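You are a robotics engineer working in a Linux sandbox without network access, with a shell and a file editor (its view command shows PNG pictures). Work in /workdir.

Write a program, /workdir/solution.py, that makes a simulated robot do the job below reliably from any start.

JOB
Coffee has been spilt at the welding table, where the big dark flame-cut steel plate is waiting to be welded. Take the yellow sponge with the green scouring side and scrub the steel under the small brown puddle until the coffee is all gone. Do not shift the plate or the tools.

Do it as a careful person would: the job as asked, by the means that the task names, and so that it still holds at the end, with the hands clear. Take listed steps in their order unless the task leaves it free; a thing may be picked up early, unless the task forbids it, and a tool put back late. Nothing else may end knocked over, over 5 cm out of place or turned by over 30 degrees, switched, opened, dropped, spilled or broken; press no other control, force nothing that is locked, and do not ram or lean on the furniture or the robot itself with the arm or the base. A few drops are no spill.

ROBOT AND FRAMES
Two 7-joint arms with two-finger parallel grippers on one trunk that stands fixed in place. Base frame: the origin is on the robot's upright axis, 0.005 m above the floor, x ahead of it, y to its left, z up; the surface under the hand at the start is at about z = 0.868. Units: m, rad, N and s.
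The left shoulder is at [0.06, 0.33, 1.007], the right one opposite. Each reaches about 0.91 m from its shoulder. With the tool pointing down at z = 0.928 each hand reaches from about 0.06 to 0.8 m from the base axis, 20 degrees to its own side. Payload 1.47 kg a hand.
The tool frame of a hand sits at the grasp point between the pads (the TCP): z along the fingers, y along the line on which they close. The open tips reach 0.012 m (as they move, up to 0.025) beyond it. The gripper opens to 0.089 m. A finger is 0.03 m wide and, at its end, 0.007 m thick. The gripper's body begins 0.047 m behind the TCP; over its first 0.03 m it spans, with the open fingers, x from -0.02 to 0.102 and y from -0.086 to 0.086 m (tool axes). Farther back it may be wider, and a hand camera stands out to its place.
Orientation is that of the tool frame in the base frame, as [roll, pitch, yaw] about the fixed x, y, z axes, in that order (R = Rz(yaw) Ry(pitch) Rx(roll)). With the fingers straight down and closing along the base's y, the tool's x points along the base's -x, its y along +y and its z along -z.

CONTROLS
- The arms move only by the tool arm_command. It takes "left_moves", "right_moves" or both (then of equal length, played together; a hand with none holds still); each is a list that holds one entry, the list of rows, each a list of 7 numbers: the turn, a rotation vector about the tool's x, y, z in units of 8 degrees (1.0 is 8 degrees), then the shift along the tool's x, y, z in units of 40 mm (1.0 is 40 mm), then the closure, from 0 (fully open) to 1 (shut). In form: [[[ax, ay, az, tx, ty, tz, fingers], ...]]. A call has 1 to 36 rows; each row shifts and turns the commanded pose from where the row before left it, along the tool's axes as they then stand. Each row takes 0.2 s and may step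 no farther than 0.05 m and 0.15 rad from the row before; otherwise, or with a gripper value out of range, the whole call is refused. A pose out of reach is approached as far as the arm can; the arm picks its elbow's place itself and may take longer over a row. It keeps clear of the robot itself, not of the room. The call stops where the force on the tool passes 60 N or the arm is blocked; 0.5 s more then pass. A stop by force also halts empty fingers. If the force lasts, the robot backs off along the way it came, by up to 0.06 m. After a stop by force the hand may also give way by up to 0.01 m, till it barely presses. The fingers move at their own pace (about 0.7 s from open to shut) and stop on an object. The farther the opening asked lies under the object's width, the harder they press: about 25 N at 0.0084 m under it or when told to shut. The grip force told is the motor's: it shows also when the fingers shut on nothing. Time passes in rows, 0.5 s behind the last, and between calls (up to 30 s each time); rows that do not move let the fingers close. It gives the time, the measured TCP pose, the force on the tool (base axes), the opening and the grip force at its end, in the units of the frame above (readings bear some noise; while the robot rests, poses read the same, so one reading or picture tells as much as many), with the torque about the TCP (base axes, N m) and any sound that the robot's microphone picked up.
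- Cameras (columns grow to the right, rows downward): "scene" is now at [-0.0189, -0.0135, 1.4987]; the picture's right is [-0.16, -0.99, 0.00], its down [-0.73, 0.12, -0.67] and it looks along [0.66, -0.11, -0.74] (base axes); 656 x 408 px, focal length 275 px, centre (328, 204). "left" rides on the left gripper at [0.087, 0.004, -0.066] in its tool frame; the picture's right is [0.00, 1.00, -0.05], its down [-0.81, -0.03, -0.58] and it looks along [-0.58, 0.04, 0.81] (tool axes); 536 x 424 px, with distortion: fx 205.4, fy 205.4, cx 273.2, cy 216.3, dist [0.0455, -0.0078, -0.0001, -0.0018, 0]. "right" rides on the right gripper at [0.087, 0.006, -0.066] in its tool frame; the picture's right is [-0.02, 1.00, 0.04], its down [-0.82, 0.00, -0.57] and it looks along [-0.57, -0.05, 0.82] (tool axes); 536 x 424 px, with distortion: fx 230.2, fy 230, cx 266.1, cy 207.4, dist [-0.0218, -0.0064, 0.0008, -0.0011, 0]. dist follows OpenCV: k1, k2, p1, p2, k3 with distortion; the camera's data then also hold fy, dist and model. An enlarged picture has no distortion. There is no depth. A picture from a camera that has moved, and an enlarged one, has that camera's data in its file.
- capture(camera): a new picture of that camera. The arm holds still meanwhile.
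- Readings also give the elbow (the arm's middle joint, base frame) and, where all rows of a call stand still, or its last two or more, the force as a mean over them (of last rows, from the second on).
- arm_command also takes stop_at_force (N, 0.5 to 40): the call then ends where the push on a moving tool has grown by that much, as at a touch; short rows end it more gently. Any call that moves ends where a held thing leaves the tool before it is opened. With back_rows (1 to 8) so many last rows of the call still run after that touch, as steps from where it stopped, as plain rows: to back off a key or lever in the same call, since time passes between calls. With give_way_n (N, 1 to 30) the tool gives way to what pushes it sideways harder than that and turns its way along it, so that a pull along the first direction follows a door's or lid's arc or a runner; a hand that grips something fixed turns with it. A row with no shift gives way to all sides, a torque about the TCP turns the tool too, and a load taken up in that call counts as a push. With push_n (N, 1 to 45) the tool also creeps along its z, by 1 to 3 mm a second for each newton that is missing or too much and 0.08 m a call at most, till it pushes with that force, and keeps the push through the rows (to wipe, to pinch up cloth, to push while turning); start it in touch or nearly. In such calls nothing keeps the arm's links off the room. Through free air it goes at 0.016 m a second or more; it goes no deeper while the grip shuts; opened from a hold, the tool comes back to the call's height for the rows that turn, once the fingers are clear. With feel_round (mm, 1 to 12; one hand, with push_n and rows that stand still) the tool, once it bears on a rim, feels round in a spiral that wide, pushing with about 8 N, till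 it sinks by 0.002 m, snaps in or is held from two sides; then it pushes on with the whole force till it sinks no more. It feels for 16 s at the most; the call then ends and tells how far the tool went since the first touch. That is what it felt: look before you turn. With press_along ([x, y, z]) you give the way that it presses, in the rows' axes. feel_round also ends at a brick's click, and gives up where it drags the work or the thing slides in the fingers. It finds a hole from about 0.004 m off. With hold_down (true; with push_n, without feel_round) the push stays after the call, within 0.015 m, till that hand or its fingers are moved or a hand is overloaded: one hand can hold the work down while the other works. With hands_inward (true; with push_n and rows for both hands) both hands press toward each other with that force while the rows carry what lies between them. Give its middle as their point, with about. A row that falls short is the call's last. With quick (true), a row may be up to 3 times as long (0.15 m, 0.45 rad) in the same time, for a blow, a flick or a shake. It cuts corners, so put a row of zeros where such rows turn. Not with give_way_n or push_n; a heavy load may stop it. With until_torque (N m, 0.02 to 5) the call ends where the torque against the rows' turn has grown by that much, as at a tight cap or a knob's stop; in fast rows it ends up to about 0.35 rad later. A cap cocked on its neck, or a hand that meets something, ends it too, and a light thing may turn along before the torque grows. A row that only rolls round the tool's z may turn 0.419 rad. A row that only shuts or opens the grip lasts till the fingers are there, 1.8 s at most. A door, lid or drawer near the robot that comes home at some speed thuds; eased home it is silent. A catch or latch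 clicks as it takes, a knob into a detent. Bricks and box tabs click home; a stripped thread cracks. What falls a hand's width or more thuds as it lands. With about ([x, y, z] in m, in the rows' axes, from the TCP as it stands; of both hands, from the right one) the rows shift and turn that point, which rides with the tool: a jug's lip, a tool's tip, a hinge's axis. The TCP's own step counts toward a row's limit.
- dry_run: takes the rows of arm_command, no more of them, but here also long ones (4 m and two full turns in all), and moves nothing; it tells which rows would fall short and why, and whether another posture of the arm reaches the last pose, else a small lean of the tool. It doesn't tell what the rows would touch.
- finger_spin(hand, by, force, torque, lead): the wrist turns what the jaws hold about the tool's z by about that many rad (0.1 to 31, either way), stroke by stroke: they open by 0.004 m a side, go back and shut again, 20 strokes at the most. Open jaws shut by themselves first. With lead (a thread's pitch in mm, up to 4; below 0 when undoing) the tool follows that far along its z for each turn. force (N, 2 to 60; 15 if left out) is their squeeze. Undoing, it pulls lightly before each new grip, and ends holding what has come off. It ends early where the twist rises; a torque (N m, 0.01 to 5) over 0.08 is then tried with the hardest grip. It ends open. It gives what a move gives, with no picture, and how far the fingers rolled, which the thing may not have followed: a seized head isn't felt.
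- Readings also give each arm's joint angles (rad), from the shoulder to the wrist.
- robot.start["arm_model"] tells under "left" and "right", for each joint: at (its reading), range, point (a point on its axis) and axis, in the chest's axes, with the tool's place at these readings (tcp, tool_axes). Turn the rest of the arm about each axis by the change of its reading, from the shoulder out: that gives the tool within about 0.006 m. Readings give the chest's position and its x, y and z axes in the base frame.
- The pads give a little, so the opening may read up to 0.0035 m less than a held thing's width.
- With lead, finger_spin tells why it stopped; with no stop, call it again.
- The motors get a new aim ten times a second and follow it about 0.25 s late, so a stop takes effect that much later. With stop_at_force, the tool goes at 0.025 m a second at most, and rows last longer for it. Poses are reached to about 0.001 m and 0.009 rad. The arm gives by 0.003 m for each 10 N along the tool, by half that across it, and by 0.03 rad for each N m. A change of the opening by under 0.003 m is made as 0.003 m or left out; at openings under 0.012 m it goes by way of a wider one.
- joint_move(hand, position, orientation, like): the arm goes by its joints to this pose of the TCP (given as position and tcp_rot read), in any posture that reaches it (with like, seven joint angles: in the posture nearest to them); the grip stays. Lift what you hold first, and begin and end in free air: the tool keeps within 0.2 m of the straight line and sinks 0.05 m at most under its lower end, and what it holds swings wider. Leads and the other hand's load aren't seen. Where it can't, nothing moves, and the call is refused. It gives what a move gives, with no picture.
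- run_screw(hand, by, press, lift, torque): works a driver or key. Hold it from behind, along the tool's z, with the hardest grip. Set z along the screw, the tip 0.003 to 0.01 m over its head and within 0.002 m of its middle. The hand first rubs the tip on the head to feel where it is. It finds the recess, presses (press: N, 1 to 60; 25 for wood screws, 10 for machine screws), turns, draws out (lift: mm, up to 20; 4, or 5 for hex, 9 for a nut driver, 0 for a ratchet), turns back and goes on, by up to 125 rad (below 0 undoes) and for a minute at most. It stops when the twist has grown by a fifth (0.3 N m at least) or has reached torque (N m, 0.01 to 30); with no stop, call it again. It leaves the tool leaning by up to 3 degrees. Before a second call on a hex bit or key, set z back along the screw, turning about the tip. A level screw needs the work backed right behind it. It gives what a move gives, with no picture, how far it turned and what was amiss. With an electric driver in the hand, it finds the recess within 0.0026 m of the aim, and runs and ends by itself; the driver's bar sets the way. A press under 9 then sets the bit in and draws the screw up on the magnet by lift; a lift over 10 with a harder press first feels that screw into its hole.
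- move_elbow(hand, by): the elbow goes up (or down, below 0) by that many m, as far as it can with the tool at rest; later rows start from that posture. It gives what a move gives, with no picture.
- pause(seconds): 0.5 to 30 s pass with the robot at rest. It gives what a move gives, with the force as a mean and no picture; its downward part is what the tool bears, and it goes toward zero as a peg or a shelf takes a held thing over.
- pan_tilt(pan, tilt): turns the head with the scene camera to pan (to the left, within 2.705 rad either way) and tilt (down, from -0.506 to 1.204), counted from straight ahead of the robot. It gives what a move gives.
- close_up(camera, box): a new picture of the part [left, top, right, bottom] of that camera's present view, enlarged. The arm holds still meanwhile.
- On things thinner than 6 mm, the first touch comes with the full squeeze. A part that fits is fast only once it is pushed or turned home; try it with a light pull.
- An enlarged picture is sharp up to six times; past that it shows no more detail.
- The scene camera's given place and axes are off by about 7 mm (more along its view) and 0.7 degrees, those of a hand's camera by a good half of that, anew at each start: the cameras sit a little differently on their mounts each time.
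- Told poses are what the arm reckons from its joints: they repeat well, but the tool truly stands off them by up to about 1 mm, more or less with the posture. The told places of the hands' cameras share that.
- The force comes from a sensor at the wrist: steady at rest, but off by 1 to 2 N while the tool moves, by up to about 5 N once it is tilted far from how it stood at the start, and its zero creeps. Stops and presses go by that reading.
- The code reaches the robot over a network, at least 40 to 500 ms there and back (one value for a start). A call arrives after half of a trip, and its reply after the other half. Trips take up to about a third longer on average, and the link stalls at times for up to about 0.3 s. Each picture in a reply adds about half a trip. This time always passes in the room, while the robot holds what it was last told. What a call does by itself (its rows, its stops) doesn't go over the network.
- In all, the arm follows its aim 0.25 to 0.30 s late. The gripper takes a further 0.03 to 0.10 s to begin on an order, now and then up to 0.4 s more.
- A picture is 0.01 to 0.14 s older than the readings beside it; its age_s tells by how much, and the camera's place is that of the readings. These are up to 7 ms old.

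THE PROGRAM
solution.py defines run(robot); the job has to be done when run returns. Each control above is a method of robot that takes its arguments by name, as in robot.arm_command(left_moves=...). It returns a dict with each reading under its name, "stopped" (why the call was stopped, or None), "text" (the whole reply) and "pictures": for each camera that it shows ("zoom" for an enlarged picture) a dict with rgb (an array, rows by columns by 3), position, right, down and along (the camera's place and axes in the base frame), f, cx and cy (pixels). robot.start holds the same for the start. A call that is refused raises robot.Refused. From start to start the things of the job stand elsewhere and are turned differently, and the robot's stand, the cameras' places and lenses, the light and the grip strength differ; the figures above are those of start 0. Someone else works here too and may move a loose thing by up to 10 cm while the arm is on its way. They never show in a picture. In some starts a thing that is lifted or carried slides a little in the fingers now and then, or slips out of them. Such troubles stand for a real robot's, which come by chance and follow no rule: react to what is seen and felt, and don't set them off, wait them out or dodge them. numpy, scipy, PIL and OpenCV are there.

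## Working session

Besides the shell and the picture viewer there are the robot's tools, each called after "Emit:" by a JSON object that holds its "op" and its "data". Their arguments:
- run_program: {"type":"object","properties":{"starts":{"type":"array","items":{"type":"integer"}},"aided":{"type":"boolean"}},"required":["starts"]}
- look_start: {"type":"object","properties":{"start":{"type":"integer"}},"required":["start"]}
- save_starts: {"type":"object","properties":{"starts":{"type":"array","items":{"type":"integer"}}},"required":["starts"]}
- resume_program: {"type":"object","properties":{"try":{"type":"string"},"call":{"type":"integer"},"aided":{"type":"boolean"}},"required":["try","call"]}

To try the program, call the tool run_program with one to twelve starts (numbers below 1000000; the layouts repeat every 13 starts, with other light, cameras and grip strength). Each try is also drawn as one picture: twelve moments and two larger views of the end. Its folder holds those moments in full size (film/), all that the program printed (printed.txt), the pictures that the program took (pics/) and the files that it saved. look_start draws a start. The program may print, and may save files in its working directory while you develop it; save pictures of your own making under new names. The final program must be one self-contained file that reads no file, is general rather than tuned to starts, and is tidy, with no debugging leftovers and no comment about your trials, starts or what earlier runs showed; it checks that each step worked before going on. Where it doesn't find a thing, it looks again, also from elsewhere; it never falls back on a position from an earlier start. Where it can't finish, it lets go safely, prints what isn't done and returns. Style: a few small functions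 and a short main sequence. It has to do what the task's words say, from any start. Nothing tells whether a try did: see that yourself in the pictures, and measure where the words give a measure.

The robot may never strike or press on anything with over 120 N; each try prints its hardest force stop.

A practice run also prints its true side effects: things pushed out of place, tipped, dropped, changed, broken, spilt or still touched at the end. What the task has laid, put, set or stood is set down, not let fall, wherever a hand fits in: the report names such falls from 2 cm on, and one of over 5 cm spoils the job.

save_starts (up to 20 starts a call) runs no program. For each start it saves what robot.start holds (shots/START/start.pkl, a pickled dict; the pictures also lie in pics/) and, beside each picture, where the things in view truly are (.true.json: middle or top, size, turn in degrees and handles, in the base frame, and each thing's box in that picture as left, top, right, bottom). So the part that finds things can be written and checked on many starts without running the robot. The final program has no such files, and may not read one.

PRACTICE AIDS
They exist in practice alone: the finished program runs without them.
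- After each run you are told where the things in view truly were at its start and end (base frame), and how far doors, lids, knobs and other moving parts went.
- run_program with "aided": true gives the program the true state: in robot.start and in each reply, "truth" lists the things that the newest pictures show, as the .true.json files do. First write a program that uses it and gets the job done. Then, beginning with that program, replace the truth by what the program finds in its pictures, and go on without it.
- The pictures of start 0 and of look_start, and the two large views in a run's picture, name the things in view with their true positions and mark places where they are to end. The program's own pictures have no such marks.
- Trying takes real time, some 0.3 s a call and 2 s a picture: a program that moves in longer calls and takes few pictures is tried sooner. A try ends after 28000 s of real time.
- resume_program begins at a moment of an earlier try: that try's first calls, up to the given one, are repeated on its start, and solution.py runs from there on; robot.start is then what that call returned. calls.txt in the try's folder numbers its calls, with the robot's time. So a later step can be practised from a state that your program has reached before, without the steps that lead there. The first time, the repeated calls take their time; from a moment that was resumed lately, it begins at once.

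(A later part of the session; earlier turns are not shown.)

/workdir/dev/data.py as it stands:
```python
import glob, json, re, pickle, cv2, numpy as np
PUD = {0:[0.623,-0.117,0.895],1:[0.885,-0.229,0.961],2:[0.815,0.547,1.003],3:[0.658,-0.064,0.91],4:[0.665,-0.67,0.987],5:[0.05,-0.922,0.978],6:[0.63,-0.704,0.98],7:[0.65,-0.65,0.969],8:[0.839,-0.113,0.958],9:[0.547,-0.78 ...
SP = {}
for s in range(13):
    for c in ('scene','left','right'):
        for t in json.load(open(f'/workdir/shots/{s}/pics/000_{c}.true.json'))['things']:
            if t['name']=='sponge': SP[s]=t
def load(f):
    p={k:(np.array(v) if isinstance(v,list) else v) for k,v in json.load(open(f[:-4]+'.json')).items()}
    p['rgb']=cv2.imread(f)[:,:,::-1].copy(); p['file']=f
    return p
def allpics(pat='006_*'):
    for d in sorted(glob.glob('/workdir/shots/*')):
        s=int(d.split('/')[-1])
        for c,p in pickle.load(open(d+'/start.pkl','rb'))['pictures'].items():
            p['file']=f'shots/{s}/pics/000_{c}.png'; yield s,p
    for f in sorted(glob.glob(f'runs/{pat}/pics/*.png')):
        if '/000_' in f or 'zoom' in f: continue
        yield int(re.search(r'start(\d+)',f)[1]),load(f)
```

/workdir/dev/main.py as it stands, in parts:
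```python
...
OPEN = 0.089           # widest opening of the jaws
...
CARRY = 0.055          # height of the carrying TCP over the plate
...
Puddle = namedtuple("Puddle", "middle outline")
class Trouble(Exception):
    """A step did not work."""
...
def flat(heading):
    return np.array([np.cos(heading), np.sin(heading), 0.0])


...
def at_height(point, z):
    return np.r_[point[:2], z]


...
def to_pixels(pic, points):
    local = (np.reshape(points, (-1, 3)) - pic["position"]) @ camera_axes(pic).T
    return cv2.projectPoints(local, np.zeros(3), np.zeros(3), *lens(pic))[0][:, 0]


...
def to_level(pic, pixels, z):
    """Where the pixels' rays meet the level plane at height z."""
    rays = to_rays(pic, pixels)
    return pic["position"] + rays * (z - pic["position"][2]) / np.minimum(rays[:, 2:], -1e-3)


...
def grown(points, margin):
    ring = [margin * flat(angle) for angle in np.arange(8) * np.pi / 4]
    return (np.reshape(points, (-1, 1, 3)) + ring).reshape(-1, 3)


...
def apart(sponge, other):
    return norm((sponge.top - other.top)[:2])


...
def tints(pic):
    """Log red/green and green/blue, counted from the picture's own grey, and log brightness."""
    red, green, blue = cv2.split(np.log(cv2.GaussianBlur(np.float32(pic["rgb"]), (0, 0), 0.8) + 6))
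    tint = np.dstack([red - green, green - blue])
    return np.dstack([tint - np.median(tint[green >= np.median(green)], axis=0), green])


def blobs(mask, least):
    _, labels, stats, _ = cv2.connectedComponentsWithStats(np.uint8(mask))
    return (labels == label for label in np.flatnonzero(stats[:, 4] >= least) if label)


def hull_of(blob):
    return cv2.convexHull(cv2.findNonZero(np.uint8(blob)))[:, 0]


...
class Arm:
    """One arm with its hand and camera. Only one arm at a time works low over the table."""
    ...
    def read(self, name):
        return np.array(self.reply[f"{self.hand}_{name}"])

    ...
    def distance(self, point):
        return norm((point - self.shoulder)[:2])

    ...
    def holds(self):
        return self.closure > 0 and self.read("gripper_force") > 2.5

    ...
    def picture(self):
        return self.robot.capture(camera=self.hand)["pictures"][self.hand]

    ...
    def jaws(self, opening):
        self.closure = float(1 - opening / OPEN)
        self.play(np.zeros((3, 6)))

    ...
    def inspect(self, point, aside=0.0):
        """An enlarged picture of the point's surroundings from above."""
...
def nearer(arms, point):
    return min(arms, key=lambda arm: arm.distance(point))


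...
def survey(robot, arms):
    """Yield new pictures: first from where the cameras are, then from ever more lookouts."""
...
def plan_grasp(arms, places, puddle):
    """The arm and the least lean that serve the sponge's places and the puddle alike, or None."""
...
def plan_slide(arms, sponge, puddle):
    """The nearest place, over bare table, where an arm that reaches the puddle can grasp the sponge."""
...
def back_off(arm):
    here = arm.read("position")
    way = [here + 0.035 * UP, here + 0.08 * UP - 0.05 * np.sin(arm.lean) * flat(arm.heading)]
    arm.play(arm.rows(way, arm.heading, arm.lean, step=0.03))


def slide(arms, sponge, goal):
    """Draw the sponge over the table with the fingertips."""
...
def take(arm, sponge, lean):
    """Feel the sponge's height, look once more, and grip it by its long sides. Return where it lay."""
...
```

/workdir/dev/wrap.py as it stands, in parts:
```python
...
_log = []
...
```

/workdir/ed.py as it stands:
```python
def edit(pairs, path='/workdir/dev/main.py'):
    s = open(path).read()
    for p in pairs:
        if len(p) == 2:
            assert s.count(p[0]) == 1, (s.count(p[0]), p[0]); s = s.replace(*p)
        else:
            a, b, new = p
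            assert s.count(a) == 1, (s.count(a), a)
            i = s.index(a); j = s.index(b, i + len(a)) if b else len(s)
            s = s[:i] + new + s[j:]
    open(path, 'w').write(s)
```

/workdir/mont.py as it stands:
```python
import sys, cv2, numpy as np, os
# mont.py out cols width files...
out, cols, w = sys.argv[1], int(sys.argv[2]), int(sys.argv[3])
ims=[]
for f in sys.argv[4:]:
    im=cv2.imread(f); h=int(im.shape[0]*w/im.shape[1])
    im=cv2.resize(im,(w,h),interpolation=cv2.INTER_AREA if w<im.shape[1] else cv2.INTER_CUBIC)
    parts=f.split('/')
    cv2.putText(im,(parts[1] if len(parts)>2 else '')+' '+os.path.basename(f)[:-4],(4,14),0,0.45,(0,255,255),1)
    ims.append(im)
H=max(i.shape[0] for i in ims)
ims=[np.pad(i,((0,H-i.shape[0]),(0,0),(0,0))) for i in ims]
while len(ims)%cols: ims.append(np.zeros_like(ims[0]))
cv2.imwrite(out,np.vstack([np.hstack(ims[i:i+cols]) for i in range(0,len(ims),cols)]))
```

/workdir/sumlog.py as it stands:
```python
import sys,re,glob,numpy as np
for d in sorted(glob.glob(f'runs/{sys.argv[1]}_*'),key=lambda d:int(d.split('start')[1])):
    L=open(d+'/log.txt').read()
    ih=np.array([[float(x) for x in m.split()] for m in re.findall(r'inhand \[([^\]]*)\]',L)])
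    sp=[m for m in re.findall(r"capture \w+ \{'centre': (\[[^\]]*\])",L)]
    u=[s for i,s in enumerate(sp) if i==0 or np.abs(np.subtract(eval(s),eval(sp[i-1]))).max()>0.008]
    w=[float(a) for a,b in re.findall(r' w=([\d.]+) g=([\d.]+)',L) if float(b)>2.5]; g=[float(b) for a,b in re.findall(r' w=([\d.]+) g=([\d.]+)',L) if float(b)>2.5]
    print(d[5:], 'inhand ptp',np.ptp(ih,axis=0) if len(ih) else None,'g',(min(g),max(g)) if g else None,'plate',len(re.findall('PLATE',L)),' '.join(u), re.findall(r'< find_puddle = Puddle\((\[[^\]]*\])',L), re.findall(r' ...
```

View /workdir/m.png

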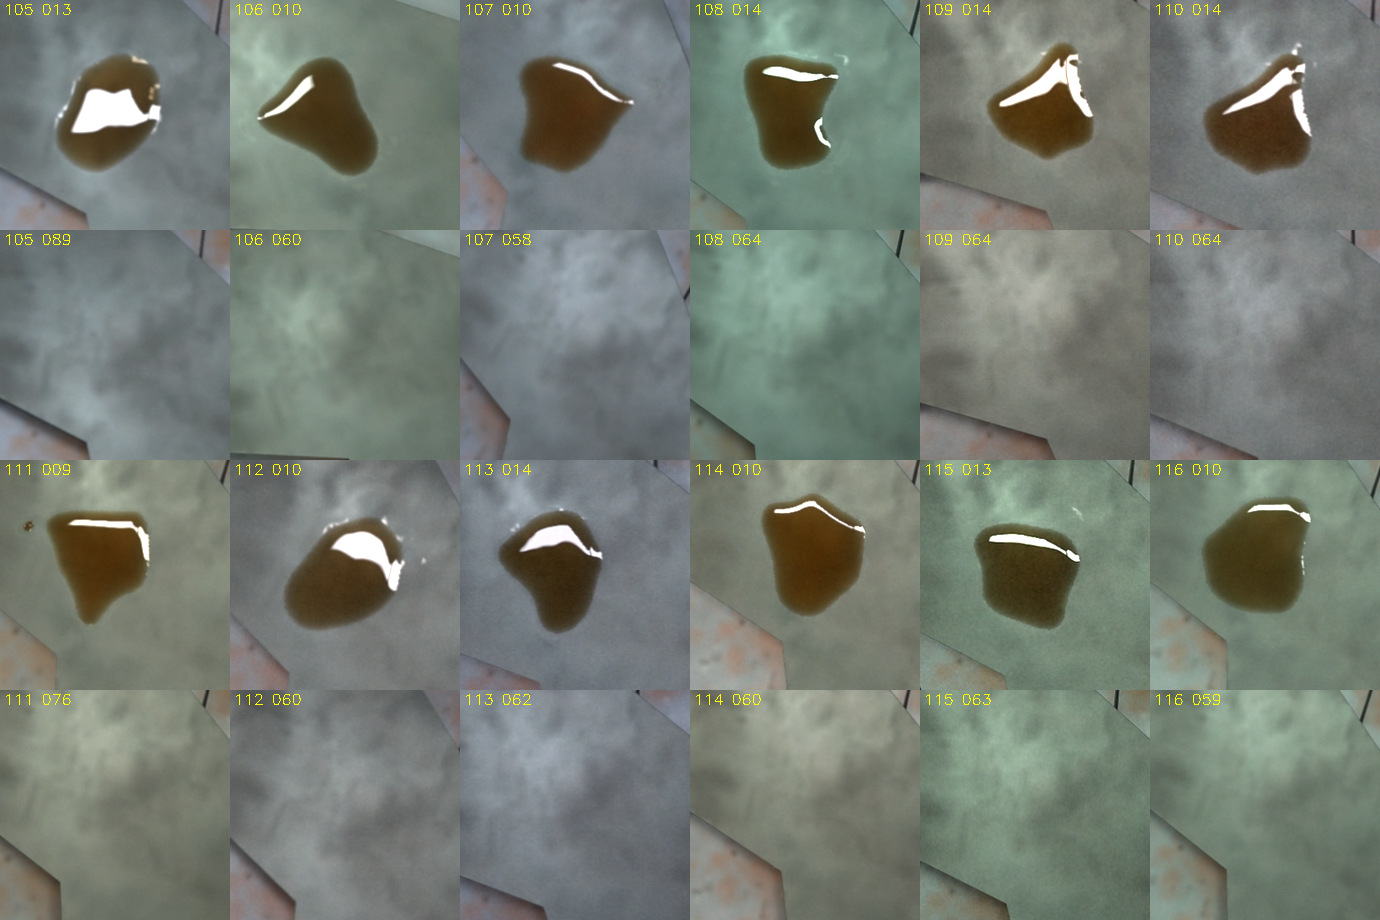

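View /workdir/runs/014_start105/film.png

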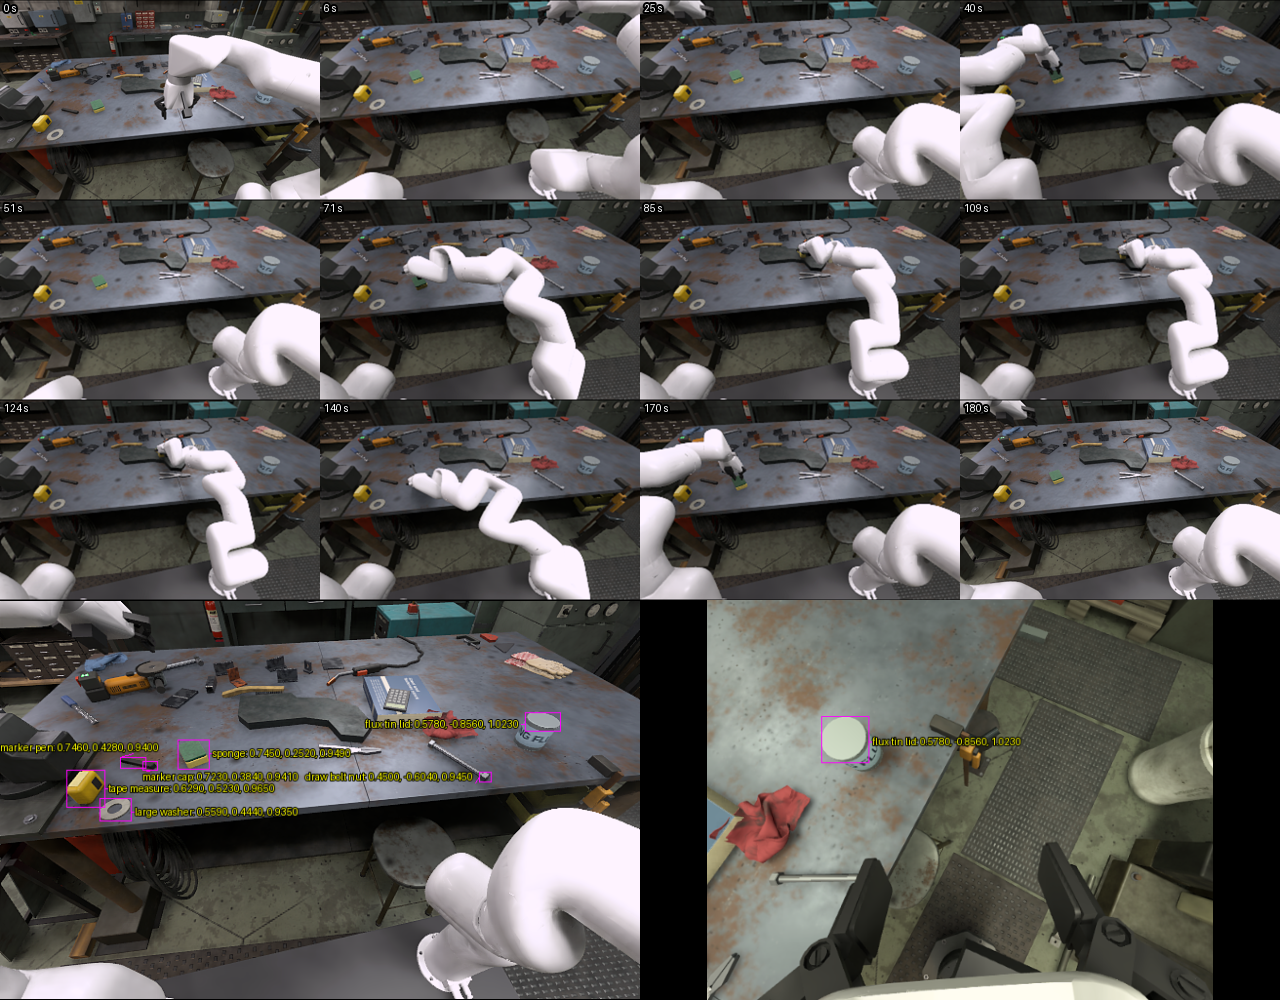

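```bash
cd /workdir && python3 - <<'E'
from ed import edit
edit([('max(puddle.middle[2], place.top[2] - 0.01) + CARRY','max(puddle.middle[2], place.top[2]) + CARRY'),('CARRY = 0.055 ','CARRY = 0.053 ')])
E
cat > dev/layout.py <<'E'

_SPXY = [(.248,.078),(.748,.253),(.353,.669),(.445,.106),(.64,-.281),(.487,-.818),(.689,-.157),(.813,-.098),(.517,.141),(.811,-.326),(.233,.057),(.9,-.139),(.344,-.044)]
def _layout(robot):
    c = [t for t in robot.start['truth'] if t['name'] == 'sponge'][0]['centre']
    return int(np.argmin(norm(np.array(_SPXY) - c[:2], axis=1)))
E
cat > dev/fault.py <<'E'

_F = {}
_move0 = Arm.move
def _move(self, points, heading=None, lean=None, step=0.03, **o):
    p = np.reshape(points, (-1, 3)); here = self.read('position')
    if self.holds() and not o and norm((p[-1] - here)[:2]) > 0.03:
        _F['n'] = _F.get('n', 0) + 1
        f = _F['drops'].get(_F['n'])
        if f:
            _move0(self, here + f * (p[-1] - here), self.heading + f * (heading - self.heading))
            w = (1 - self.closure) * OPEN
            _log.append('< FAULT drop'); self.jaws(OPEN); self.jaws(w)
            if _F['L'] % 2 and not self.holds(): raise Trouble('(test drop)')
    return _move0(self, points, heading, lean, step, **o)
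Arm.move = _move
_fs0 = find_sponge
def find_sponge(*a):
    s = _fs0(*a); d = _F.pop('off', None)
    return s._replace(top=s.top + [*d, 0]) if d else s
_run1 = run
def run(robot):
    L = _F['L'] = _layout(robot)
    _F['drops'] = [{1: .8}, {1: .5}, {1: .6, 3: .2}, {1: .7}, {1: .55}, {2: .6}, {1: .65}, {2: .3}, {1: .8}, {1: .45}, {2: .22}, {1: .5, 2: .5}, {1: .72}][L]
    _F['off'] = [(.03, .0), None, (0, .05), (-.02, .02), (.07, .05), None, (0, -.04), None, (.04, -.03), None, (.015, .015), None, (0, .1)][L]
    _run1(robot)
E
cat dev/main.py dev/wrap.py dev/layout.py dev/fault.py > solution.py
```

```text
(no output)
```

Emit:
{"op": "run_program", "data": {"starts": [26,28,29,30,31,32,34,35,36,38], "aided": true}}

```text
start 26: the program ran to its end; ended at 201 s after 152 calls; force stops 0; side effects: none; picture: runs/015_start26/film.png
truly, at the start (base frame, m): sponge middle [0.248, 0.078, 0.884]; pliers jaw middle [0.416, -0.221, 0.873], turned to -0.0 degrees (shut 0.0, open 28.0); long pliers middle [0.429, -0.219, 0.874], turned -66.0 degrees; flame-cut crank plate middle [0.61, -0.03, 0.882], turned -176.0 degrees; draw bolt middle [0.347, -0.481, 0.88], turned 107.0 degrees; calculator middle [0.641, -0.368, 0.918], turned 159.0 degrees; marker cap middle [0.339, 0.448, 0.876], turned -172.0 degrees
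truly, at the end (base frame, m): sponge middle [0.54, -0.047, 0.884]; vice jaw middle [0.35, 0.786, 0.971], slid to 0.0291 (shut 0.0, open 0.078); vice screw handle middle [0.344, 0.885, 0.951], turned to 1350.0 degrees (shut 0.0, open 3600.0); tape measure middle [0.274, 0.568, 0.899], turned 166.0 degrees; long pliers middle [0.429, -0.219, 0.874], turned -66.0 degrees; pliers jaw middle [0.416, -0.221, 0.873], turned to -0.0 degrees (shut 0.0, open 28.0)
truly, parts that move: pliers jaw turns from 0 (shut) to 28 (open) degrees: -0 at the start, -0 to -0 on the way, -0 at the end; vice jaw slides from 0 (shut) to 78 (open) mm: 29.1 at the start, 29.1 to 29.1 on the way, 29.1 at the end; vice screw handle turns from 0 (shut) to 3600 (open) degrees: 1350 at the start, 1350 to 1350 on the way, 1350 at the end
Trying again: the sponge has moved
Trying again: the sponge has slipped out
Trying again: the fingers met something on their way down
Trying again: the fingers met something on their way down
Trying again: the fingers met something on their way down
Trying again: the fingers met something on their way down
Trying again: the fingers met something on their way down
Not done: the steel is not seen to be clean (the sponge has moved).

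start 28: the program ran to its end; ended at 320 s after 150 calls; force stops 0; side effects: none; picture: runs/015_start28/film.png
truly, at the start (base frame, m): sponge middle [0.353, 0.669, 0.991]; pliers jaw middle [0.594, 0.359, 0.979], turned to 0.0 degrees (shut 0.0, open 28.0); long pliers middle [0.609, 0.361, 0.979], turned -68.0 degrees
truly, at the end (base frame, m): sponge middle [0.358, 0.672, 0.991]
truly, parts that move: pliers jaw turns from 0 (shut) to 28 (open) degrees: 0 at the start, 0 to 0 on the way, 0 at the end; welding gun trigger slides from 0 (shut) to 6 (open) mm: -0 at the start, -0 to -0 on the way, -0 at the end
Trying again: the sponge has moved
Trying again: the sponge has slipped out
Trying again: the sponge has slipped out
Done: the coffee is gone and the sponge is back in its place.

start 29: the program ran to its end; ended at 158 s after 102 calls; force stops 0; side effects: sponge tipped; picture: runs/015_start29/film.png
truly, at the start (base frame, m): sponge middle [0.445, 0.107, 0.899]; pliers jaw middle [0.414, -0.064, 0.888], turned to -0.0 degrees (shut 0.0, open 28.0); long pliers middle [0.425, -0.072, 0.889], turned -113.0 degrees; draw bolt middle [0.327, -0.382, 0.895], turned 104.0 degrees; calculator middle [0.637, -0.316, 0.934], turned 150.0 degrees; draw bolt nut middle [0.242, -0.417, 0.895], turned 131.0 degrees; flame-cut crank plate middle [0.659, 0.025, 0.897], turned 175.0 degrees; shop rag middle [0.488, -0.447, 0.897], its own corners [[0.495, -0.47, 0.884], [0.414, -0.51, 0.885], [0.497, -0.434, 0.904], [0.543, -0.362, 0.934]], 44% lying open
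truly, at the end (base frame, m): sponge middle [0.444, 0.097, 0.915]; tape measure middle [0.378, 0.664, 0.914], turned -168.0 degrees; vice jaw middle [0.529, 0.876, 0.986], slid to 0.0293 (shut 0.0, open 0.078); pliers jaw middle [0.414, -0.064, 0.888], turned to -0.0 degrees (shut 0.0, open 28.0); long pliers middle [0.425, -0.072, 0.889], turned -113.0 degrees
truly, parts that move: pliers jaw turns from 0 (shut) to 28 (open) degrees: -0 at the start, -0 to -0 on the way, -0 at the end; vice jaw slides from 0 (shut) to 78 (open) mm: 29.3 at the start, 29.3 to 29.3 on the way, 29.3 at the end
Trying again: the sponge has moved
Trying again: (test drop)
Done: the coffee is gone and the sponge is back in its place.

start 30: the program ran to its end; ended at 182 s after 105 calls; force stops 0; side effects: none; picture: runs/015_start30/film.png
truly, at the start (base frame, m): sponge middle [0.64, -0.281, 0.974]; pliers jaw middle [0.428, -0.539, 0.962], turned to 0.0 degrees (shut 0.0, open 28.0); long pliers middle [0.435, -0.553, 0.963], turned -139.0 degrees; draw bolt middle [0.168, -0.72, 0.97], turned -65.0 degrees
truly, at the end (base frame, m): sponge middle [0.639, -0.277, 0.974]
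truly, parts that move: pliers jaw turns from 0 (shut) to 28 (open) degrees: 0 at the start, 0 to 0 on the way, 0 at the end; welding gun trigger slides from 0 (shut) to 6 (open) mm: -0 at the start, -0 to -0 on the way, -0 at the end
Trying again: the sponge was not felt where it was seen
Trying again: the sponge has slipped out
Done: the coffee is gone and the sponge is back in its place.

start 31: the program ran to its end; ended at 212 s after 118 calls; force stops 0; side effects: none; picture: runs/015_start31/film.png
truly, at the start (base frame, m): sponge middle [0.487, -0.818, 0.965]
truly, at the end (base frame, m): sponge middle [0.486, -0.821, 0.965]
truly, parts that move: pliers jaw turns from 0 (shut) to 28 (open) degrees: 0 at the start, 0 to 0 on the way, 0 at the end; welding gun trigger slides from 0 (shut) to 6 (open) mm: -0 at the start, -0 to -0 on the way, -0 at the end
Trying again: (test drop)
Done: the coffee is gone and the sponge is back in its place.

start 32: the program ran to its end; ended at 169 s after 107 calls; force stops 0; side effects: none; picture: runs/015_start32/film.png
truly, at the start (base frame, m): sponge middle [0.689, -0.157, 0.968]; pliers jaw middle [0.387, -0.614, 0.956], turned to -0.0 degrees (shut 0.0, open 28.0); long pliers middle [0.395, -0.627, 0.956], turned -135.0 degrees; flame-cut crank plate middle [0.683, -0.623, 0.965], turned 142.0 degrees
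truly, at the end (base frame, m): sponge middle [0.688, -0.158, 0.968]; large washer middle [0.721, -0.005, 0.953], turned -54.0 degrees; marker cap middle [0.834, -0.039, 0.959], turned 165.0 degrees
truly, parts that move: pliers jaw turns from 0 (shut) to 28 (open) degrees: -0 at the start, -0 to -0 on the way, -0 at the end; welding gun trigger slides from 0 (shut) to 6 (open) mm: -0 at the start, -0 to -0 on the way, -0 at the end
Trying again: the sponge has moved
Trying again: the sponge has slipped out
Done: the coffee is gone and the sponge is back in its place.

start 34: the program ran to its end; ended at 177 s after 104 calls; force stops 0; side effects: none; picture: runs/015_start34/film.png
truly, at the start (base frame, m): sponge middle [0.517, 0.141, 0.946]; pliers jaw middle [0.562, -0.172, 0.935], turned to 0.0 degrees (shut 0.0, open 28.0); long pliers middle [0.572, -0.183, 0.935], turned -124.0 degrees; large washer middle [0.52, 0.478, 0.932], turned 21.0 degrees; draw bolt middle [0.438, -0.49, 0.942], turned 154.0 degrees
truly, at the end (base frame, m): sponge middle [0.52, 0.142, 0.946]
truly, parts that move: pliers jaw turns from 0 (shut) to 28 (open) degrees: 0 at the start, 0 to 0 on the way, 0 at the end; welding gun trigger slides from 0 (shut) to 6 (open) mm: -0 at the start, -0 to -0 on the way, -0 at the end
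Trying again: the sponge has moved
Trying again: the sponge has slipped out
Done: the coffee is gone and the sponge is back in its place.

start 35: the program ran to its end; ended at 150 s after 92 calls; force stops 0; side effects: none; picture: runs/015_start35/film.png
truly, at the start (base frame, m): sponge middle [0.811, -0.326, 0.991]; pliers jaw middle [0.316, -0.656, 0.979], turned to 0.0 degrees (shut 0.0, open 28.0)
truly, at the end (base frame, m): sponge middle [0.818, -0.331, 0.991]; marker pen middle [0.875, -0.165, 0.982], turned 107.0 degrees; large washer middle [0.74, -0.142, 0.976], turned 92.0 degrees; marker cap middle [0.86, -0.115, 0.983], turned 107.0 degrees
truly, parts that move: pliers jaw turns from 0 (shut) to 28 (open) degrees: 0 at the start, 0 to 0 on the way, 0 at the end; welding gun trigger slides from 0 (shut) to 6 (open) mm: -0 at the start, -0 to -0 on the way, -0 at the end
Trying again: (test drop)
Done: the coffee is gone and the sponge is back in its place.

start 36: the program ran to its end; ended at 462 s after 363 calls; force stops 0; side effects: sponge tipped; picture: runs/015_start36/film.png
truly, at the start (base frame, m): sponge middle [0.233, 0.057, 0.868]; long pliers middle [0.335, -0.264, 0.858], turned -103.0 degrees; pliers jaw middle [0.323, -0.258, 0.858], turned to -0.0 degrees (shut 0.0, open 28.0); calculator middle [0.557, -0.423, 0.901], turned 154.0 degrees; draw bolt middle [0.264, -0.509, 0.864], turned 21.0 degrees; flame-cut crank plate middle [0.554, -0.093, 0.866], turned 179.0 degrees; large washer middle [0.275, 0.348, 0.855], turned -40.0 degrees; shop rag middle [0.422, -0.558, 0.866], its own corners [[0.443, -0.585, 0.853], [0.354, -0.63, 0.854], [0.429, -0.572, 0.867], [0.476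, -0.47, 0.904]], 45% lying open; stock catalog middle [0.613, -0.452, 0.874], turned 175.0 degrees; draw bolt nut middle [0.185, -0.549, 0.864], turned -152.0 degrees; marker pen middle [0.387, 0.432, 0.86], turned 177.0 degrees; marker cap middle [0.341, 0.435, 0.86], turned 177.0 degrees
truly, at the end (base frame, m): sponge middle [0.411, -0.096, 0.868]; flux tin lid middle [0.316, -0.771, 0.936], turned 179.0 degrees
truly, parts that move: pliers jaw turns from 0 (shut) to 28 (open) degrees: -0 at the start, -0 to -0 on the way, -0 at the end; vice jaw slides from 0 (shut) to 75 (open) mm: 28.2 at the start, 28.2 to 28.2 on the way, 28.2 at the end; vice screw handle turns from 0 (shut) to 3600 (open) degrees: 1350 at the start, 1350 to 1350 on the way, 1350 at the end; welding gun trigger slides from 0 (shut) to 6 (open) mm: -0 at the start, -0 to -0 on the way, -0 at the end
Trying again: the sponge has moved
Trying again: the sponge has slipped out
Trying again: the sponge was not found
Trying again: the sponge was not found
Trying again: the sponge was not found
Trying again: the sponge was not found
Trying again: the sponge was not found
Not done: the steel is not seen to be clean (the sponge was not found).

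start 38: the program ran to its end; ended at 155 s after 100 calls; force stops 0; side effects: none; picture: runs/015_start38/film.png
truly, at the start (base frame, m): sponge middle [0.344, -0.044, 0.844]; calculator middle [0.598, -0.403, 0.876], turned 157.0 degrees; shop rag middle [0.47, -0.543, 0.842], its own corners [[0.493, -0.567, 0.829], [0.409, -0.598, 0.831], [0.473, -0.524, 0.853], [0.517, -0.464, 0.878]], 44% lying open; long pliers middle [0.393, -0.234, 0.834], turned -98.0 degrees; pliers jaw middle [0.38, -0.229, 0.833], turned to 0.0 degrees (shut 0.0, open 28.0); stock catalog middle [0.655, -0.429, 0.849], turned 178.0 degrees; draw bolt middle [0.315, -0.502, 0.84], turned 108.0 degrees; flame-cut crank plate middle [0.579, -0.079, 0.842], turned -178.0 degrees; draw bolt nut middle [0.239, -0.546, 0.84], turned 157.0 degrees; steel wire brush middle [0.783, 0.158, 0.846], turned -97.0 degrees; marker pen middle [0.373, 0.371, 0.836], turned 177.0 degrees; marker cap middle [0.328, 0.374, 0.836], turned 177.0 degrees; tacked tee joint middle [0.834, -0.077, 0.85], turned 125.0 degrees
truly, at the end (base frame, m): sponge middle [0.343, -0.048, 0.844]; vice jaw middle [0.355, 0.707, 0.926], slid to 0.0278 (shut 0.0, open 0.074); vice screw handle middle [0.352, 0.801, 0.907], turned to 1350.0 degrees (shut 0.0, open 3600.0)
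truly, parts that move: pliers jaw turns from 0 (shut) to 28 (open) degrees: 0 at the start, 0 to 0 on the way, 0 at the end; vice jaw slides from 0 (shut) to 74 (open) mm: 27.8 at the start, 27.8 to 27.8 on the way, 27.8 at the end; vice screw handle turns from 0 (shut) to 3600 (open) degrees: 1350 at the start, 1350 to 1350 on the way, 1350 at the end; welding gun trigger slides from 0 (shut) to 6 (open) mm: -0 at the start, -0 to -0 on the way, -0 at the end
Trying again: the sponge was not felt where it was seen
Trying again: the sponge has slipped out
Done: the coffee is gone and the sponge is back in its place.
```

```bash
cd /workdir && python3 sumlog.py 015 | cut -c1-330; f=""; for s in 26 29 36; do ls runs/015_start$s/pics/*zoom.png | xargs -n1 basename | tr '\n' ' '; echo; done; ls runs/015_start36/pics/*.png | xargs -n1 basename | sed -n 14,34p | tr '\n' ' '; grep PLATE runs/015_*/log.txt
```

```text
015_start26 inhand ptp [1. 0. 5.] g (8.4, 9.5) plate 1 [0.248, 0.078, 0.884] [0.542, -0.069, 0.897] [0.539, -0.068, 0.884] [0.54, -0.047, 0.884] ['[ 0.632 -0.121  0.895]'] []
015_start28 inhand ptp [4. 3. 9.] g (5.2, 8.0) plate 1 [0.353, 0.669, 0.991] [0.639, 0.6, 0.991] [0.672, 0.55, 0.991] [0.358, 0.672, 0.991] ['[0.811 0.547 1.007]'] ['0']
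015_start29 inhand ptp [11. 10. 12.] g (6.9, 9.1) plate 1 [0.445, 0.107, 0.899] [0.568, 0.016, 0.915] [0.444, 0.097, 0.915] ['[ 0.659 -0.067  0.909]'] ['0']
015_start30 inhand ptp [ 2.  3. 10.] g (6.5, 9.7) plate 1 [0.64, -0.281, 0.974] [0.648, -0.489, 0.974] [0.639, -0.277, 0.974] ['[ 0.681 -0.666  0.986]'] ['0']
015_start31 inhand ptp [ 9.  5. 14.] g (6.3, 9.4) plate 1 [0.487, -0.818, 0.965] [0.3, -0.846, 0.983] [0.486, -0.821, 0.965] ['[ 0.048 -0.932  0.984]'] ['0']
015_start32 inhand ptp [3. 4. 9.] g (6.5, 9.2) plate 1 [0.689, -0.157, 0.968] [0.656, -0.51, 0.968] [0.688, -0.158, 0.968] ['[ 0.635 -0.702  0.985]'] ['0']
015_start34 inhand ptp [4. 3. 7.] g (5.7, 8.2) plate 1 [0.517, 0.141, 0.946] [0.806, -0.091, 0.975] [0.52, 0.142, 0.946] ['[ 0.839 -0.112  0.957]'] ['0']
015_start35 inhand ptp [7. 6. 9.] g (5.7, 8.2) plate 1 [0.811, -0.326, 0.991] [0.687, -0.525, 1.007] [0.818, -0.331, 0.991] ['[ 0.555 -0.785  0.995]'] ['0']
015_start36 inhand ptp [2. 2. 9.] g (6.5, 8.8) plate 1 [0.233, 0.057, 0.868] [0.411, -0.096, 0.868] ['[ 0.568 -0.187  0.888]'] []
015_start38 inhand ptp [ 4.  3. 12.] g (6.4, 8.4) plate 1 [0.344, -0.044, 0.844] [0.51, -0.128, 0.859] [0.343, -0.048, 0.844] ['[ 0.588 -0.162  0.856]'] ['0']
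009_zoom.png 013_zoom.png 019_zoom.png 037_zoom.png 068_zoom.png 090_zoom.png 111_zoom.png 130_zoom.png 150_zoom.png 169_zoom.png 
010_zoom.png 013_zoom.png 019_zoom.png 037_zoom.png 068_zoom.png 119_zoom.png 124_zoom.png 
010_zoom.png 013_zoom.png 019_zoom.png 037_zoom.png 
028_right.png 033_left.png 034_right.png 036_right.png 037_zoom.png 047_right.png 052_right.png 054_right.png 057_right.png 059_right.png 062_right.png 065_right.png 067_right.png 070_right.png 073_right.png 075_right.png 077_right.png 080_right.png 089_left.png 090_right.png 091_scene.png runs/015_start26/log.txt:< PLATE ([0.61, -0.03, 0.882], -176.0)
runs/015_start28/log.txt:< PLATE ([0.734, 0.624, 0.988], -141.0)
runs/015_start29/log.txt:< PLATE ([0.659, 0.025, 0.897], 175.0)
runs/015_start30/log.txt:< PLATE ([0.729, -0.587, 0.972], 137.0)
runs/015_start31/log.txt:< PLATE ([0.144, -0.915, 0.963], 91.0)
runs/015_start32/log.txt:< PLATE ([0.683, -0.623, 0.965], 142.0)
runs/015_start34/log.txt:< PLATE ([0.832, -0.019, 0.944], 177.0)
runs/015_start35/log.txt:< PLATE ([0.614, -0.705, 0.989], 135.0)
runs/015_start36/log.txt:< PLATE ([0.554, -0.093, 0.866], 179.0)
runs/015_start38/log.txt:< PLATE ([0.579, -0.079, 0.842], -178.0)
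```

```bash
cd /workdir && python3 mont.py m.png 4 400 runs/015_start26/pics/{068,169}_zoom.png runs/015_start29/pics/{068,124}_zoom.png runs/015_start36/pics/{080,090}_right.png $(ls runs/015_start31/pics/*zoom.png | sed -n 5p) $(ls runs/015_start35/pics/*zoom.png | sed -n 4p)
```

```text
(no output)
```

View /workdir/m.png

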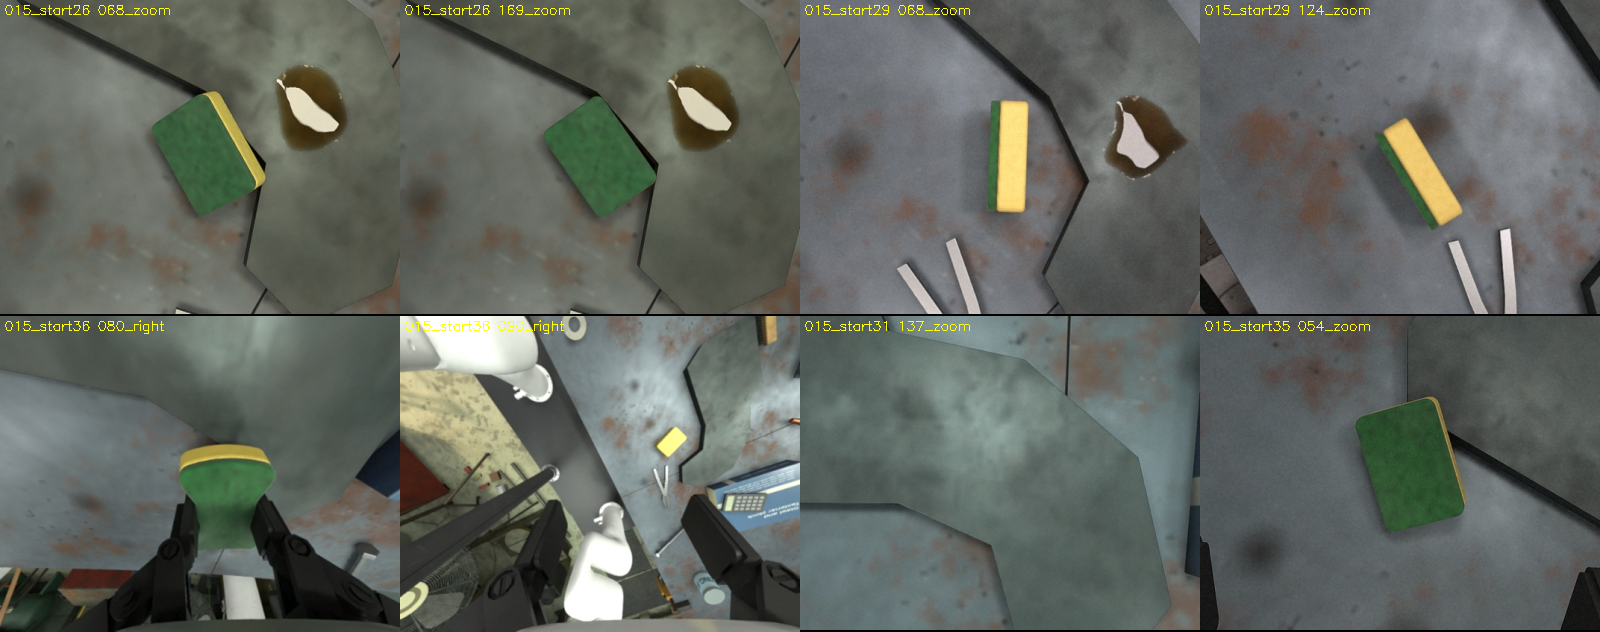

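```bash
cd /workdir && python3 - <<'E'
from ed import edit
edit([
('Sponge = namedtuple(','Puddle = ','''# top: the middle of the upper face. face: "green", "yellow" or "edge" (then green is right of yaw).
Sponge = namedtuple("Sponge", "top yaw length width face")
'''),
('def sponge_in(','def coffee_left','''def sponge_from(pic, blob, green, z):
    """The sponge that the blob shows, or None if its size or shape is not a sponge's."""
    outline = np.float32(to_level(pic, hull_of(blob), z)[:, :2])
    middle, sides, angle = cv2.minAreaRect(outline)
    top, yaw = at_height(middle, z), np.radians(angle + 90 * (sides[0] < sides[1]))
    width, length = sorted(sides)
    share = green.sum() / blob.sum()
    face = "green" if share > 0.8 else "edge" if share > 0.08 else "yellow"
    fits = {"green": width > 0.5 * length,
            "edge": 0.022 < width < 0.6 * length,
            "yellow": 0.053 < width < 0.85 * length and cv2.contourArea(outline) > 0.85 * width * length}
    solid = blob.sum() > 0.8 * cv2.contourArea(hull_of(blob))
    if not (fits[face] and solid and 0.06 < length < 0.14 and norm(middle) < 1.3):
        return None
    if face == "edge" and (to_level(pic, hull_of(green).mean(axis=0), z)[0] - top) @ left_of(yaw) > 0:
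        yaw += np.pi
    return Sponge(top, yaw, length, width, face)


def sponge_in(pic, z, overturned=False):
    """The sponge, taking its top to be at height z. It has to show green, unless it is overturned."""
    red, yellow, _ = cv2.split(tints(pic))
    scourer = (yellow - red > 0.42) & (red < -0.15) & (yellow > 0.1)
    foam = (yellow > 0.5) & (abs(red) < 0.4 * yellow)
    for mask in (scourer, scourer | foam):
        for blob in blobs(cv2.morphologyEx(np.uint8(mask), cv2.MORPH_CLOSE, np.ones((3, 3))), 40):
            sponge = sponge_from(pic, blob, scourer & blob, z)
            if sponge and (overturned or sponge.face != "yellow"):
                return sponge
    return None


'''),
('def nearest_angle(','''def left_of(heading):
    return flat(heading + np.pi / 2)


def nearest_angle('''),
('sponge.width * flat(sponge.yaw + np.pi / 2)','sponge.width * left_of(sponge.yaw)'),
('aside * flat(heading + np.pi / 2)','aside * left_of(heading)'),
('flat(way + np.pi / 2)])','left_of(way)])'),
('def find_sponge(','# ------','''def measure_sponge(arms, sponge, puddle, overturned):
    """The glimpsed sponge as seen from right above, or None if it is not there."""
    for _ in range(3):
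        if sponge is None:
            break
        aim, arm = sponge, nearer(arms, puddle.middle)
        if arm.distance(aim.top) > 0.8:
            arm = nearer(arms, aim.top)
        sponge = sponge_in(arm.inspect(aim.top), aim.top[2], overturned)
        if sponge and apart(sponge, aim) < 0.05:
            return sponge
    return None


def find_sponge(robot, arms, puddle):
    """Look for the green side first. Until it is felt, the top is taken as level with the plate's."""
    for overturned in (False, True):
        for pic in survey(robot, arms):
            sponge = measure_sponge(arms, sponge_in(pic, puddle.middle[2], overturned), puddle, overturned)
            if sponge:
                return sponge
    raise Trouble("the sponge was not found")


'''),
('seen = sponge_in(pic, sponge.top[2], sponge.top) or sponge','seen = sponge_in(pic, sponge.top[2]) or sponge'),
('sponge_in(arm.picture(), top, at_height(sponge.top, top))','sponge_in(arm.picture(), top, sponge.face == "yellow")'),
('''    """Feel the sponge's height, look once more, and grip it by its long sides. Return where it lay."""''',
 '''    """Feel the sponge's height, look once more, and grip it by its long sides.

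    Return where it lay, or None if the fingers found no room beside it.
    """'''),
('''        raise Trouble("the fingers met something on their way down")
''','''        back_off(arm)
        return None
'''),
('def fetch(','def clean','''def fetch(robot, arms, puddle, places):
    """Grip the sponge with a hand that reaches the puddle. Note where it was found and where gripped."""
    cramped = False
    for _ in range(6):
        sponge = find_sponge(robot, arms, puddle)
        if not plan_grasp(arms, [sponge, places.get("gripped", sponge)], puddle):
            places.pop("gripped", None)
        arm, lean = plan_grasp(arms, [sponge, places.get("gripped", sponge)], puddle) or (None, None)
        if sponge.face == "edge" and places.get("found", sponge).face == "green":
            slide(arms, sponge, sponge.top + 0.5 * sponge.length * left_of(sponge.yaw))
        elif cramped or arm is None:
            slide(arms, sponge, plan_slide(arms, sponge, puddle))
            places.setdefault("found", sponge)
            cramped = False
        elif place := take(arm, sponge, lean):
            places.setdefault("found", places.setdefault("gripped", place))
            return arm
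        else:
            cramped = True
    raise Trouble("the sponge could not be gripped")


'''),
])
E
cat > t8.py <<'E'
import sys; sys.path.insert(0,'dev')
from data import *
from main import *
import collections, itertools
tp=collections.Counter()
def more():
    for f in sorted(glob.glob('runs/01[34]*/pics/0[012]*.png')):
        yield int(re.search(r'start(\d+)',f)[1]),load(f)
import main
for s,p in itertools.chain(allpics('006_*'),more()):
    P=np.array(PUD[s%13]); S=np.array(SP[s%13]['centre']); S[2]=SP[s%13]['top_z']
    sp=sponge_in(p,P[2])
    tp[(sp.face, bool(norm(sp.top-S)<0.05)) if sp else None]+=1
    if sp and norm(sp.top-S)>0.05: print('FP',p['file'],sp.face,(sp.top-S).round(2),to_pixels(p,sp.top).round())
    red, yellow, _ = cv2.split(tints(p))
    scourer = (yellow - red > 0.42) & (red < -0.15) & (yellow > 0.1); foam = (yellow > 0.5) & (abs(red) < 0.4 * yellow)
    for blob in blobs(cv2.morphologyEx(np.uint8(scourer|foam), cv2.MORPH_CLOSE, np.ones((3, 3))), 40):
        sp=sponge_from(p,blob,scourer&blob,P[2])
        if sp and sp.face=='yellow': print('Y',p['file'],(sp.top-S).round(2),round(sp.length,3),round(sp.width,3),to_pixels(p,sp.top).round(), round(blob.sum()/cv2.contourArea(hull_of(blob)),2))
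print(tp)
for f in sorted(glob.glob('runs/015_start36/pics/*.png'))[32:62]+['runs/015_start29/pics/068_zoom.png','runs/015_start29/pics/124_zoom.png']:
    sp=sponge_in(load(f),0.885 if '36/' in f else 0.91,True)
    if sp: print(f[-14:],sp.top.round(3),round(np.degrees(sp.yaw)),round(sp.length,3),round(sp.width,3),sp.face)
E
python3 t8.py
```

```text
FP shots/17/pics/000_left.png edge [-0.06 -0.01 -0.  ] [[117. 348.]]
FP shots/19/pics/000_left.png edge [-0.01  0.08 -0.  ] [[ 10. 320.]]
Y shots/21/pics/000_scene.png [ 0.04  0.46 -0.  ] 0.118 0.092 [[137. 248.]] 0.82
FP shots/30/pics/000_right.png edge [-0.04 -0.06 -0.  ] [[364. 304.]]
Y shots/34/pics/000_scene.png [ 0.06  0.49 -0.  ] 0.119 0.092 [[235. 232.]] 0.86
Y shots/47/pics/000_scene.png [ 0.07  0.51 -0.  ] 0.138 0.101 [[192. 141.]] 0.82
FP shots/53/pics/000_left.png edge [-0.06  0.01 -0.  ] [[ 88. 336.]]
FP shots/6/pics/000_right.png edge [-0.02 -0.05 -0.  ] [[356. 281.]]
FP shots/6/pics/000_left.png edge [-0.01  0.06 -0.  ] [[ 16. 276.]]
Y shots/60/pics/000_scene.png [ 0.07  0.5  -0.  ] 0.136 0.099 [[139. 149.]] 0.84
FP shots/89/pics/000_right.png green [-0.04 -0.03 -0.  ] [[380. 350.]]
Y shots/99/pics/000_scene.png [ 0.06  0.47 -0.  ] 0.129 0.097 [[ 63. 189.]] 0.8
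FP runs/006_start4/pics/006_right.png green [ 0.03  0.04 -0.  ] [[100. 247.]]
FP runs/006_start6/pics/012_left.png edge [ 0.    0.06 -0.  ] [[527. 290.]]
FP runs/013_start17/pics/000_left.png edge [-0.06 -0.01 -0.  ] [[117. 348.]]
FP runs/013_start17/pics/001_left.png edge [-0.06 -0.01 -0.  ] [[117. 348.]]
Y runs/013_start21/pics/000_scene.png [ 0.04  0.46 -0.  ] 0.118 0.092 [[137. 248.]] 0.82
Y runs/013_start21/pics/016_scene.png [ 0.04  0.46 -0.  ] 0.121 0.094 [[137. 247.]] 0.81
FP runs/013_start6/pics/000_left.png edge [-0.01  0.06 -0.  ] [[ 16. 276.]]
FP runs/013_start6/pics/000_right.png edge [-0.02 -0.05 -0.  ] [[356. 281.]]
FP runs/013_start6/pics/001_left.png edge [-0.01  0.06 -0.  ] [[ 16. 276.]]
FP runs/013_start6/pics/002_right.png edge [-0.02 -0.05 -0.  ] [[356. 281.]]
FP runs/014_start105/pics/012_right.png edge [ 0.01 -0.05 -0.  ] [[ 10. 247.]]
Y runs/014_start112/pics/000_scene.png [ 0.07  0.48 -0.  ] 0.129 0.094 [[104. 174.]] 0.8
Counter({('green', True): 511, None: 257, ('edge', True): 17, ('edge', False): 14, ('green', False): 2})
/091_scene.png [ 0.396 -0.097  0.885] 22 0.088 0.059 yellow
/095_scene.png [ 0.397 -0.097  0.885] 21 0.088 0.06 yellow
s/097_left.png [ 0.424 -0.082  0.885] 23 0.086 0.071 yellow
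/098_scene.png [ 0.397 -0.097  0.885] 21 0.089 0.06 yellow
/102_scene.png [ 0.399 -0.092  0.885] 23 0.09 0.061 yellow
/104_right.png [ 0.418 -0.104  0.885] 20 0.082 0.057 yellow
/105_scene.png [ 0.399 -0.092  0.885] 22 0.089 0.062 yellow
s/108_left.png [ 0.415 -0.092  0.885] 23 0.089 0.06 yellow
/109_scene.png [ 0.392 -0.101  0.885] 22 0.09 0.059 yellow
/112_scene.png [ 0.392 -0.102  0.885] 21 0.09 0.058 yellow
s/115_left.png [ 0.421 -0.081  0.885] 24 0.091 0.069 yellow
/116_scene.png [ 0.397 -0.097  0.885] 22 0.088 0.059 yellow
/118_right.png [ 0.421 -0.105  0.885] 21 0.088 0.064 yellow
/119_scene.png [ 0.397 -0.097  0.885] 22 0.088 0.059 yellow
/126_right.png [ 0.42  -0.103  0.885] 23 0.079 0.054 yellow
s/131_left.png [ 0.417 -0.092  0.885] 22 0.089 0.06 yellow
/132_scene.png [ 0.385 -0.103  0.885] 22 0.093 0.058 yellow
/136_scene.png [ 0.385 -0.102  0.885] 22 0.091 0.058 yellow
s/137_left.png [ 0.417 -0.091  0.885] 22 0.088 0.059 yellow
/139_scene.png [ 0.385 -0.103  0.885] 21 0.092 0.058 yellow
s/068_zoom.png [0.573 0.017 0.91 ] 217 0.096 0.032 edge
s/124_zoom.png [0.448 0.097 0.91 ] 265 0.096 0.033 edge
```

```bash
cd /workdir && cat > t9.py <<'E'
import sys; sys.path.insert(0,'dev')
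from data import *
from main import *
import types, collections
PL={2:(.734,.624),4:(.729,-.587),5:(.144,-.915),6:(.683,-.623),7:(.716,-.569),8:(.832,-.019),9:(.614,-.705),11:(.721,-.599),1:(.886,-.132),0:(.61,-.03),3:(.659,.025),10:(.554,-.093),12:(.579,-.079)}
YW={2:-141,4:137,5:91,6:142,7:141,8:177,9:135,11:139,1:175,0:-176,3:175,10:179,12:-178}
rng=np.random.default_rng(0)
for L in range(13):
    robot=types.SimpleNamespace(start=pickle.load(open(f'shots/{L}/start.pkl','rb')))
    l,r=arms=Arm(robot,'left'),Arm(robot,'right'); l.other,r.other=r,l
    P=np.array(PUD[L]); pud=Puddle(P,grown(P,0.035)); a=np.radians(YW[L]-180)
    C=collections.Counter(); mx=0; ex={}
    for i in range(150):
        x,y=rng.uniform(-0.36,-0.085),rng.uniform(0.03,0.48)
        if x>-0.2 and y<0.3: continue
        S=Sponge(np.r_[PL[L],P[2]]+x*flat(a)+y*left_of(a),rng.uniform(0,np.pi),0.1,0.066,'green')
        pl=plan_grasp(arms,[S],pud)
        if pl:
            k=pl[0].hand; C[k]+=1
            d=pl[0].distance(S.top); ex[k]=min(ex.get(k,(9,)),(round(d,2),S.top[:2].round(2).tolist(),round(pl[1],1)))
        else:
            best=9
            for way in map(flat, np.arange(16) * np.pi / 8):
                for length in np.arange(0.03, min(best,0.3), 0.02):
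                    if plan_grasp(arms, [S._replace(top=S.top + far * way) for far in (length - 0.025, length)], pud): best=length; break
            C['slide' if best<9 else 'none']+=1; mx=max(mx,best if best<9 else 0)
            d=nearer(arms,S.top).distance(S.top)
            if d>0.93: C['far']+=1
            ex['s']=min(ex.get('s',(9,)),(round(d,2),S.top[:2].round(2).tolist()))
    print(L,dict(C),round(mx,2),ex)
E
python3 t9.py | sed 's/np.float64//g'
```

```text
0 {'right': 79, 'left': 25, 'slide': 5} 0.11 {'right': ((0.37), [0.26, -0.02], (0.0)), 'left': ((0.28), [0.33, 0.39], (0.3)), 's': ((0.22), [0.26, 0.41])}
1 {'slide': 49, 'none': 1, 'right': 58} 0.29 {'s': ((0.51), [0.56, 0.25]), 'right': ((0.56), [0.55, -0.07], (1.0))}
2 {'left': 100, 'slide': 6} 0.09 {'left': ((0.37), [0.37, 0.54], (0.8)), 's': ((0.36), [0.35, 0.54])}
3 {'left': 64, 'right': 44, 'slide': 4} 0.03 {'left': ((0.3), [0.34, 0.42], (0.3)), 'right': ((0.5), [0.31, 0.1], (0.1)), 's': ((0.29), [0.34, 0.38])}
4 {'right': 86, 'slide': 21, 'far': 1} 0.27 {'right': ((0.45), [0.51, -0.3], (0.4)), 's': ((0.7), [0.74, -0.18])}
5 {'right': 114} 0 {'right': ((0.27), [0.19, -0.56], (0.0))}
6 {'right': 95, 'slide': 8} 0.17 {'right': ((0.39), [0.45, -0.35], (0.3)), 's': ((0.68), [0.71, -0.16])}
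7 {'right': 89, 'slide': 15} 0.15 {'right': ((0.45), [0.51, -0.36], (0.3)), 's': ((0.7), [0.75, -0.19])}
8 {'slide': 58, 'right': 53, 'none': 4} 0.29 {'s': ((0.44), [0.49, 0.24]), 'right': ((0.56), [0.49, 0.03], (0.8))}
9 {'right': 109, 'slide': 5} 0.11 {'right': ((0.35), [0.4, -0.43], (0.3)), 's': ((0.7), [0.76, -0.38])}
10 {'right': 103, 'slide': 8, 'left': 11} 0.09 {'right': ((0.32), [0.2, -0.04], (0.0)), 's': ((0.23), [0.28, 0.39]), 'left': ((0.35), [0.41, 0.33], (0.3))}
11 {'right': 81, 'slide': 26} 0.23 {'right': ((0.43), [0.49, -0.32], (0.3)), 's': ((0.74), [0.78, -0.13])}
12 {'right': 98, 'slide': 2, 'left': 10} 0.07 {'right': ((0.34), [0.25, -0.04], (0.0)), 's': ((0.28), [0.34, 0.31]), 'left': ((0.33), [0.38, 0.38], (0.3))}
```

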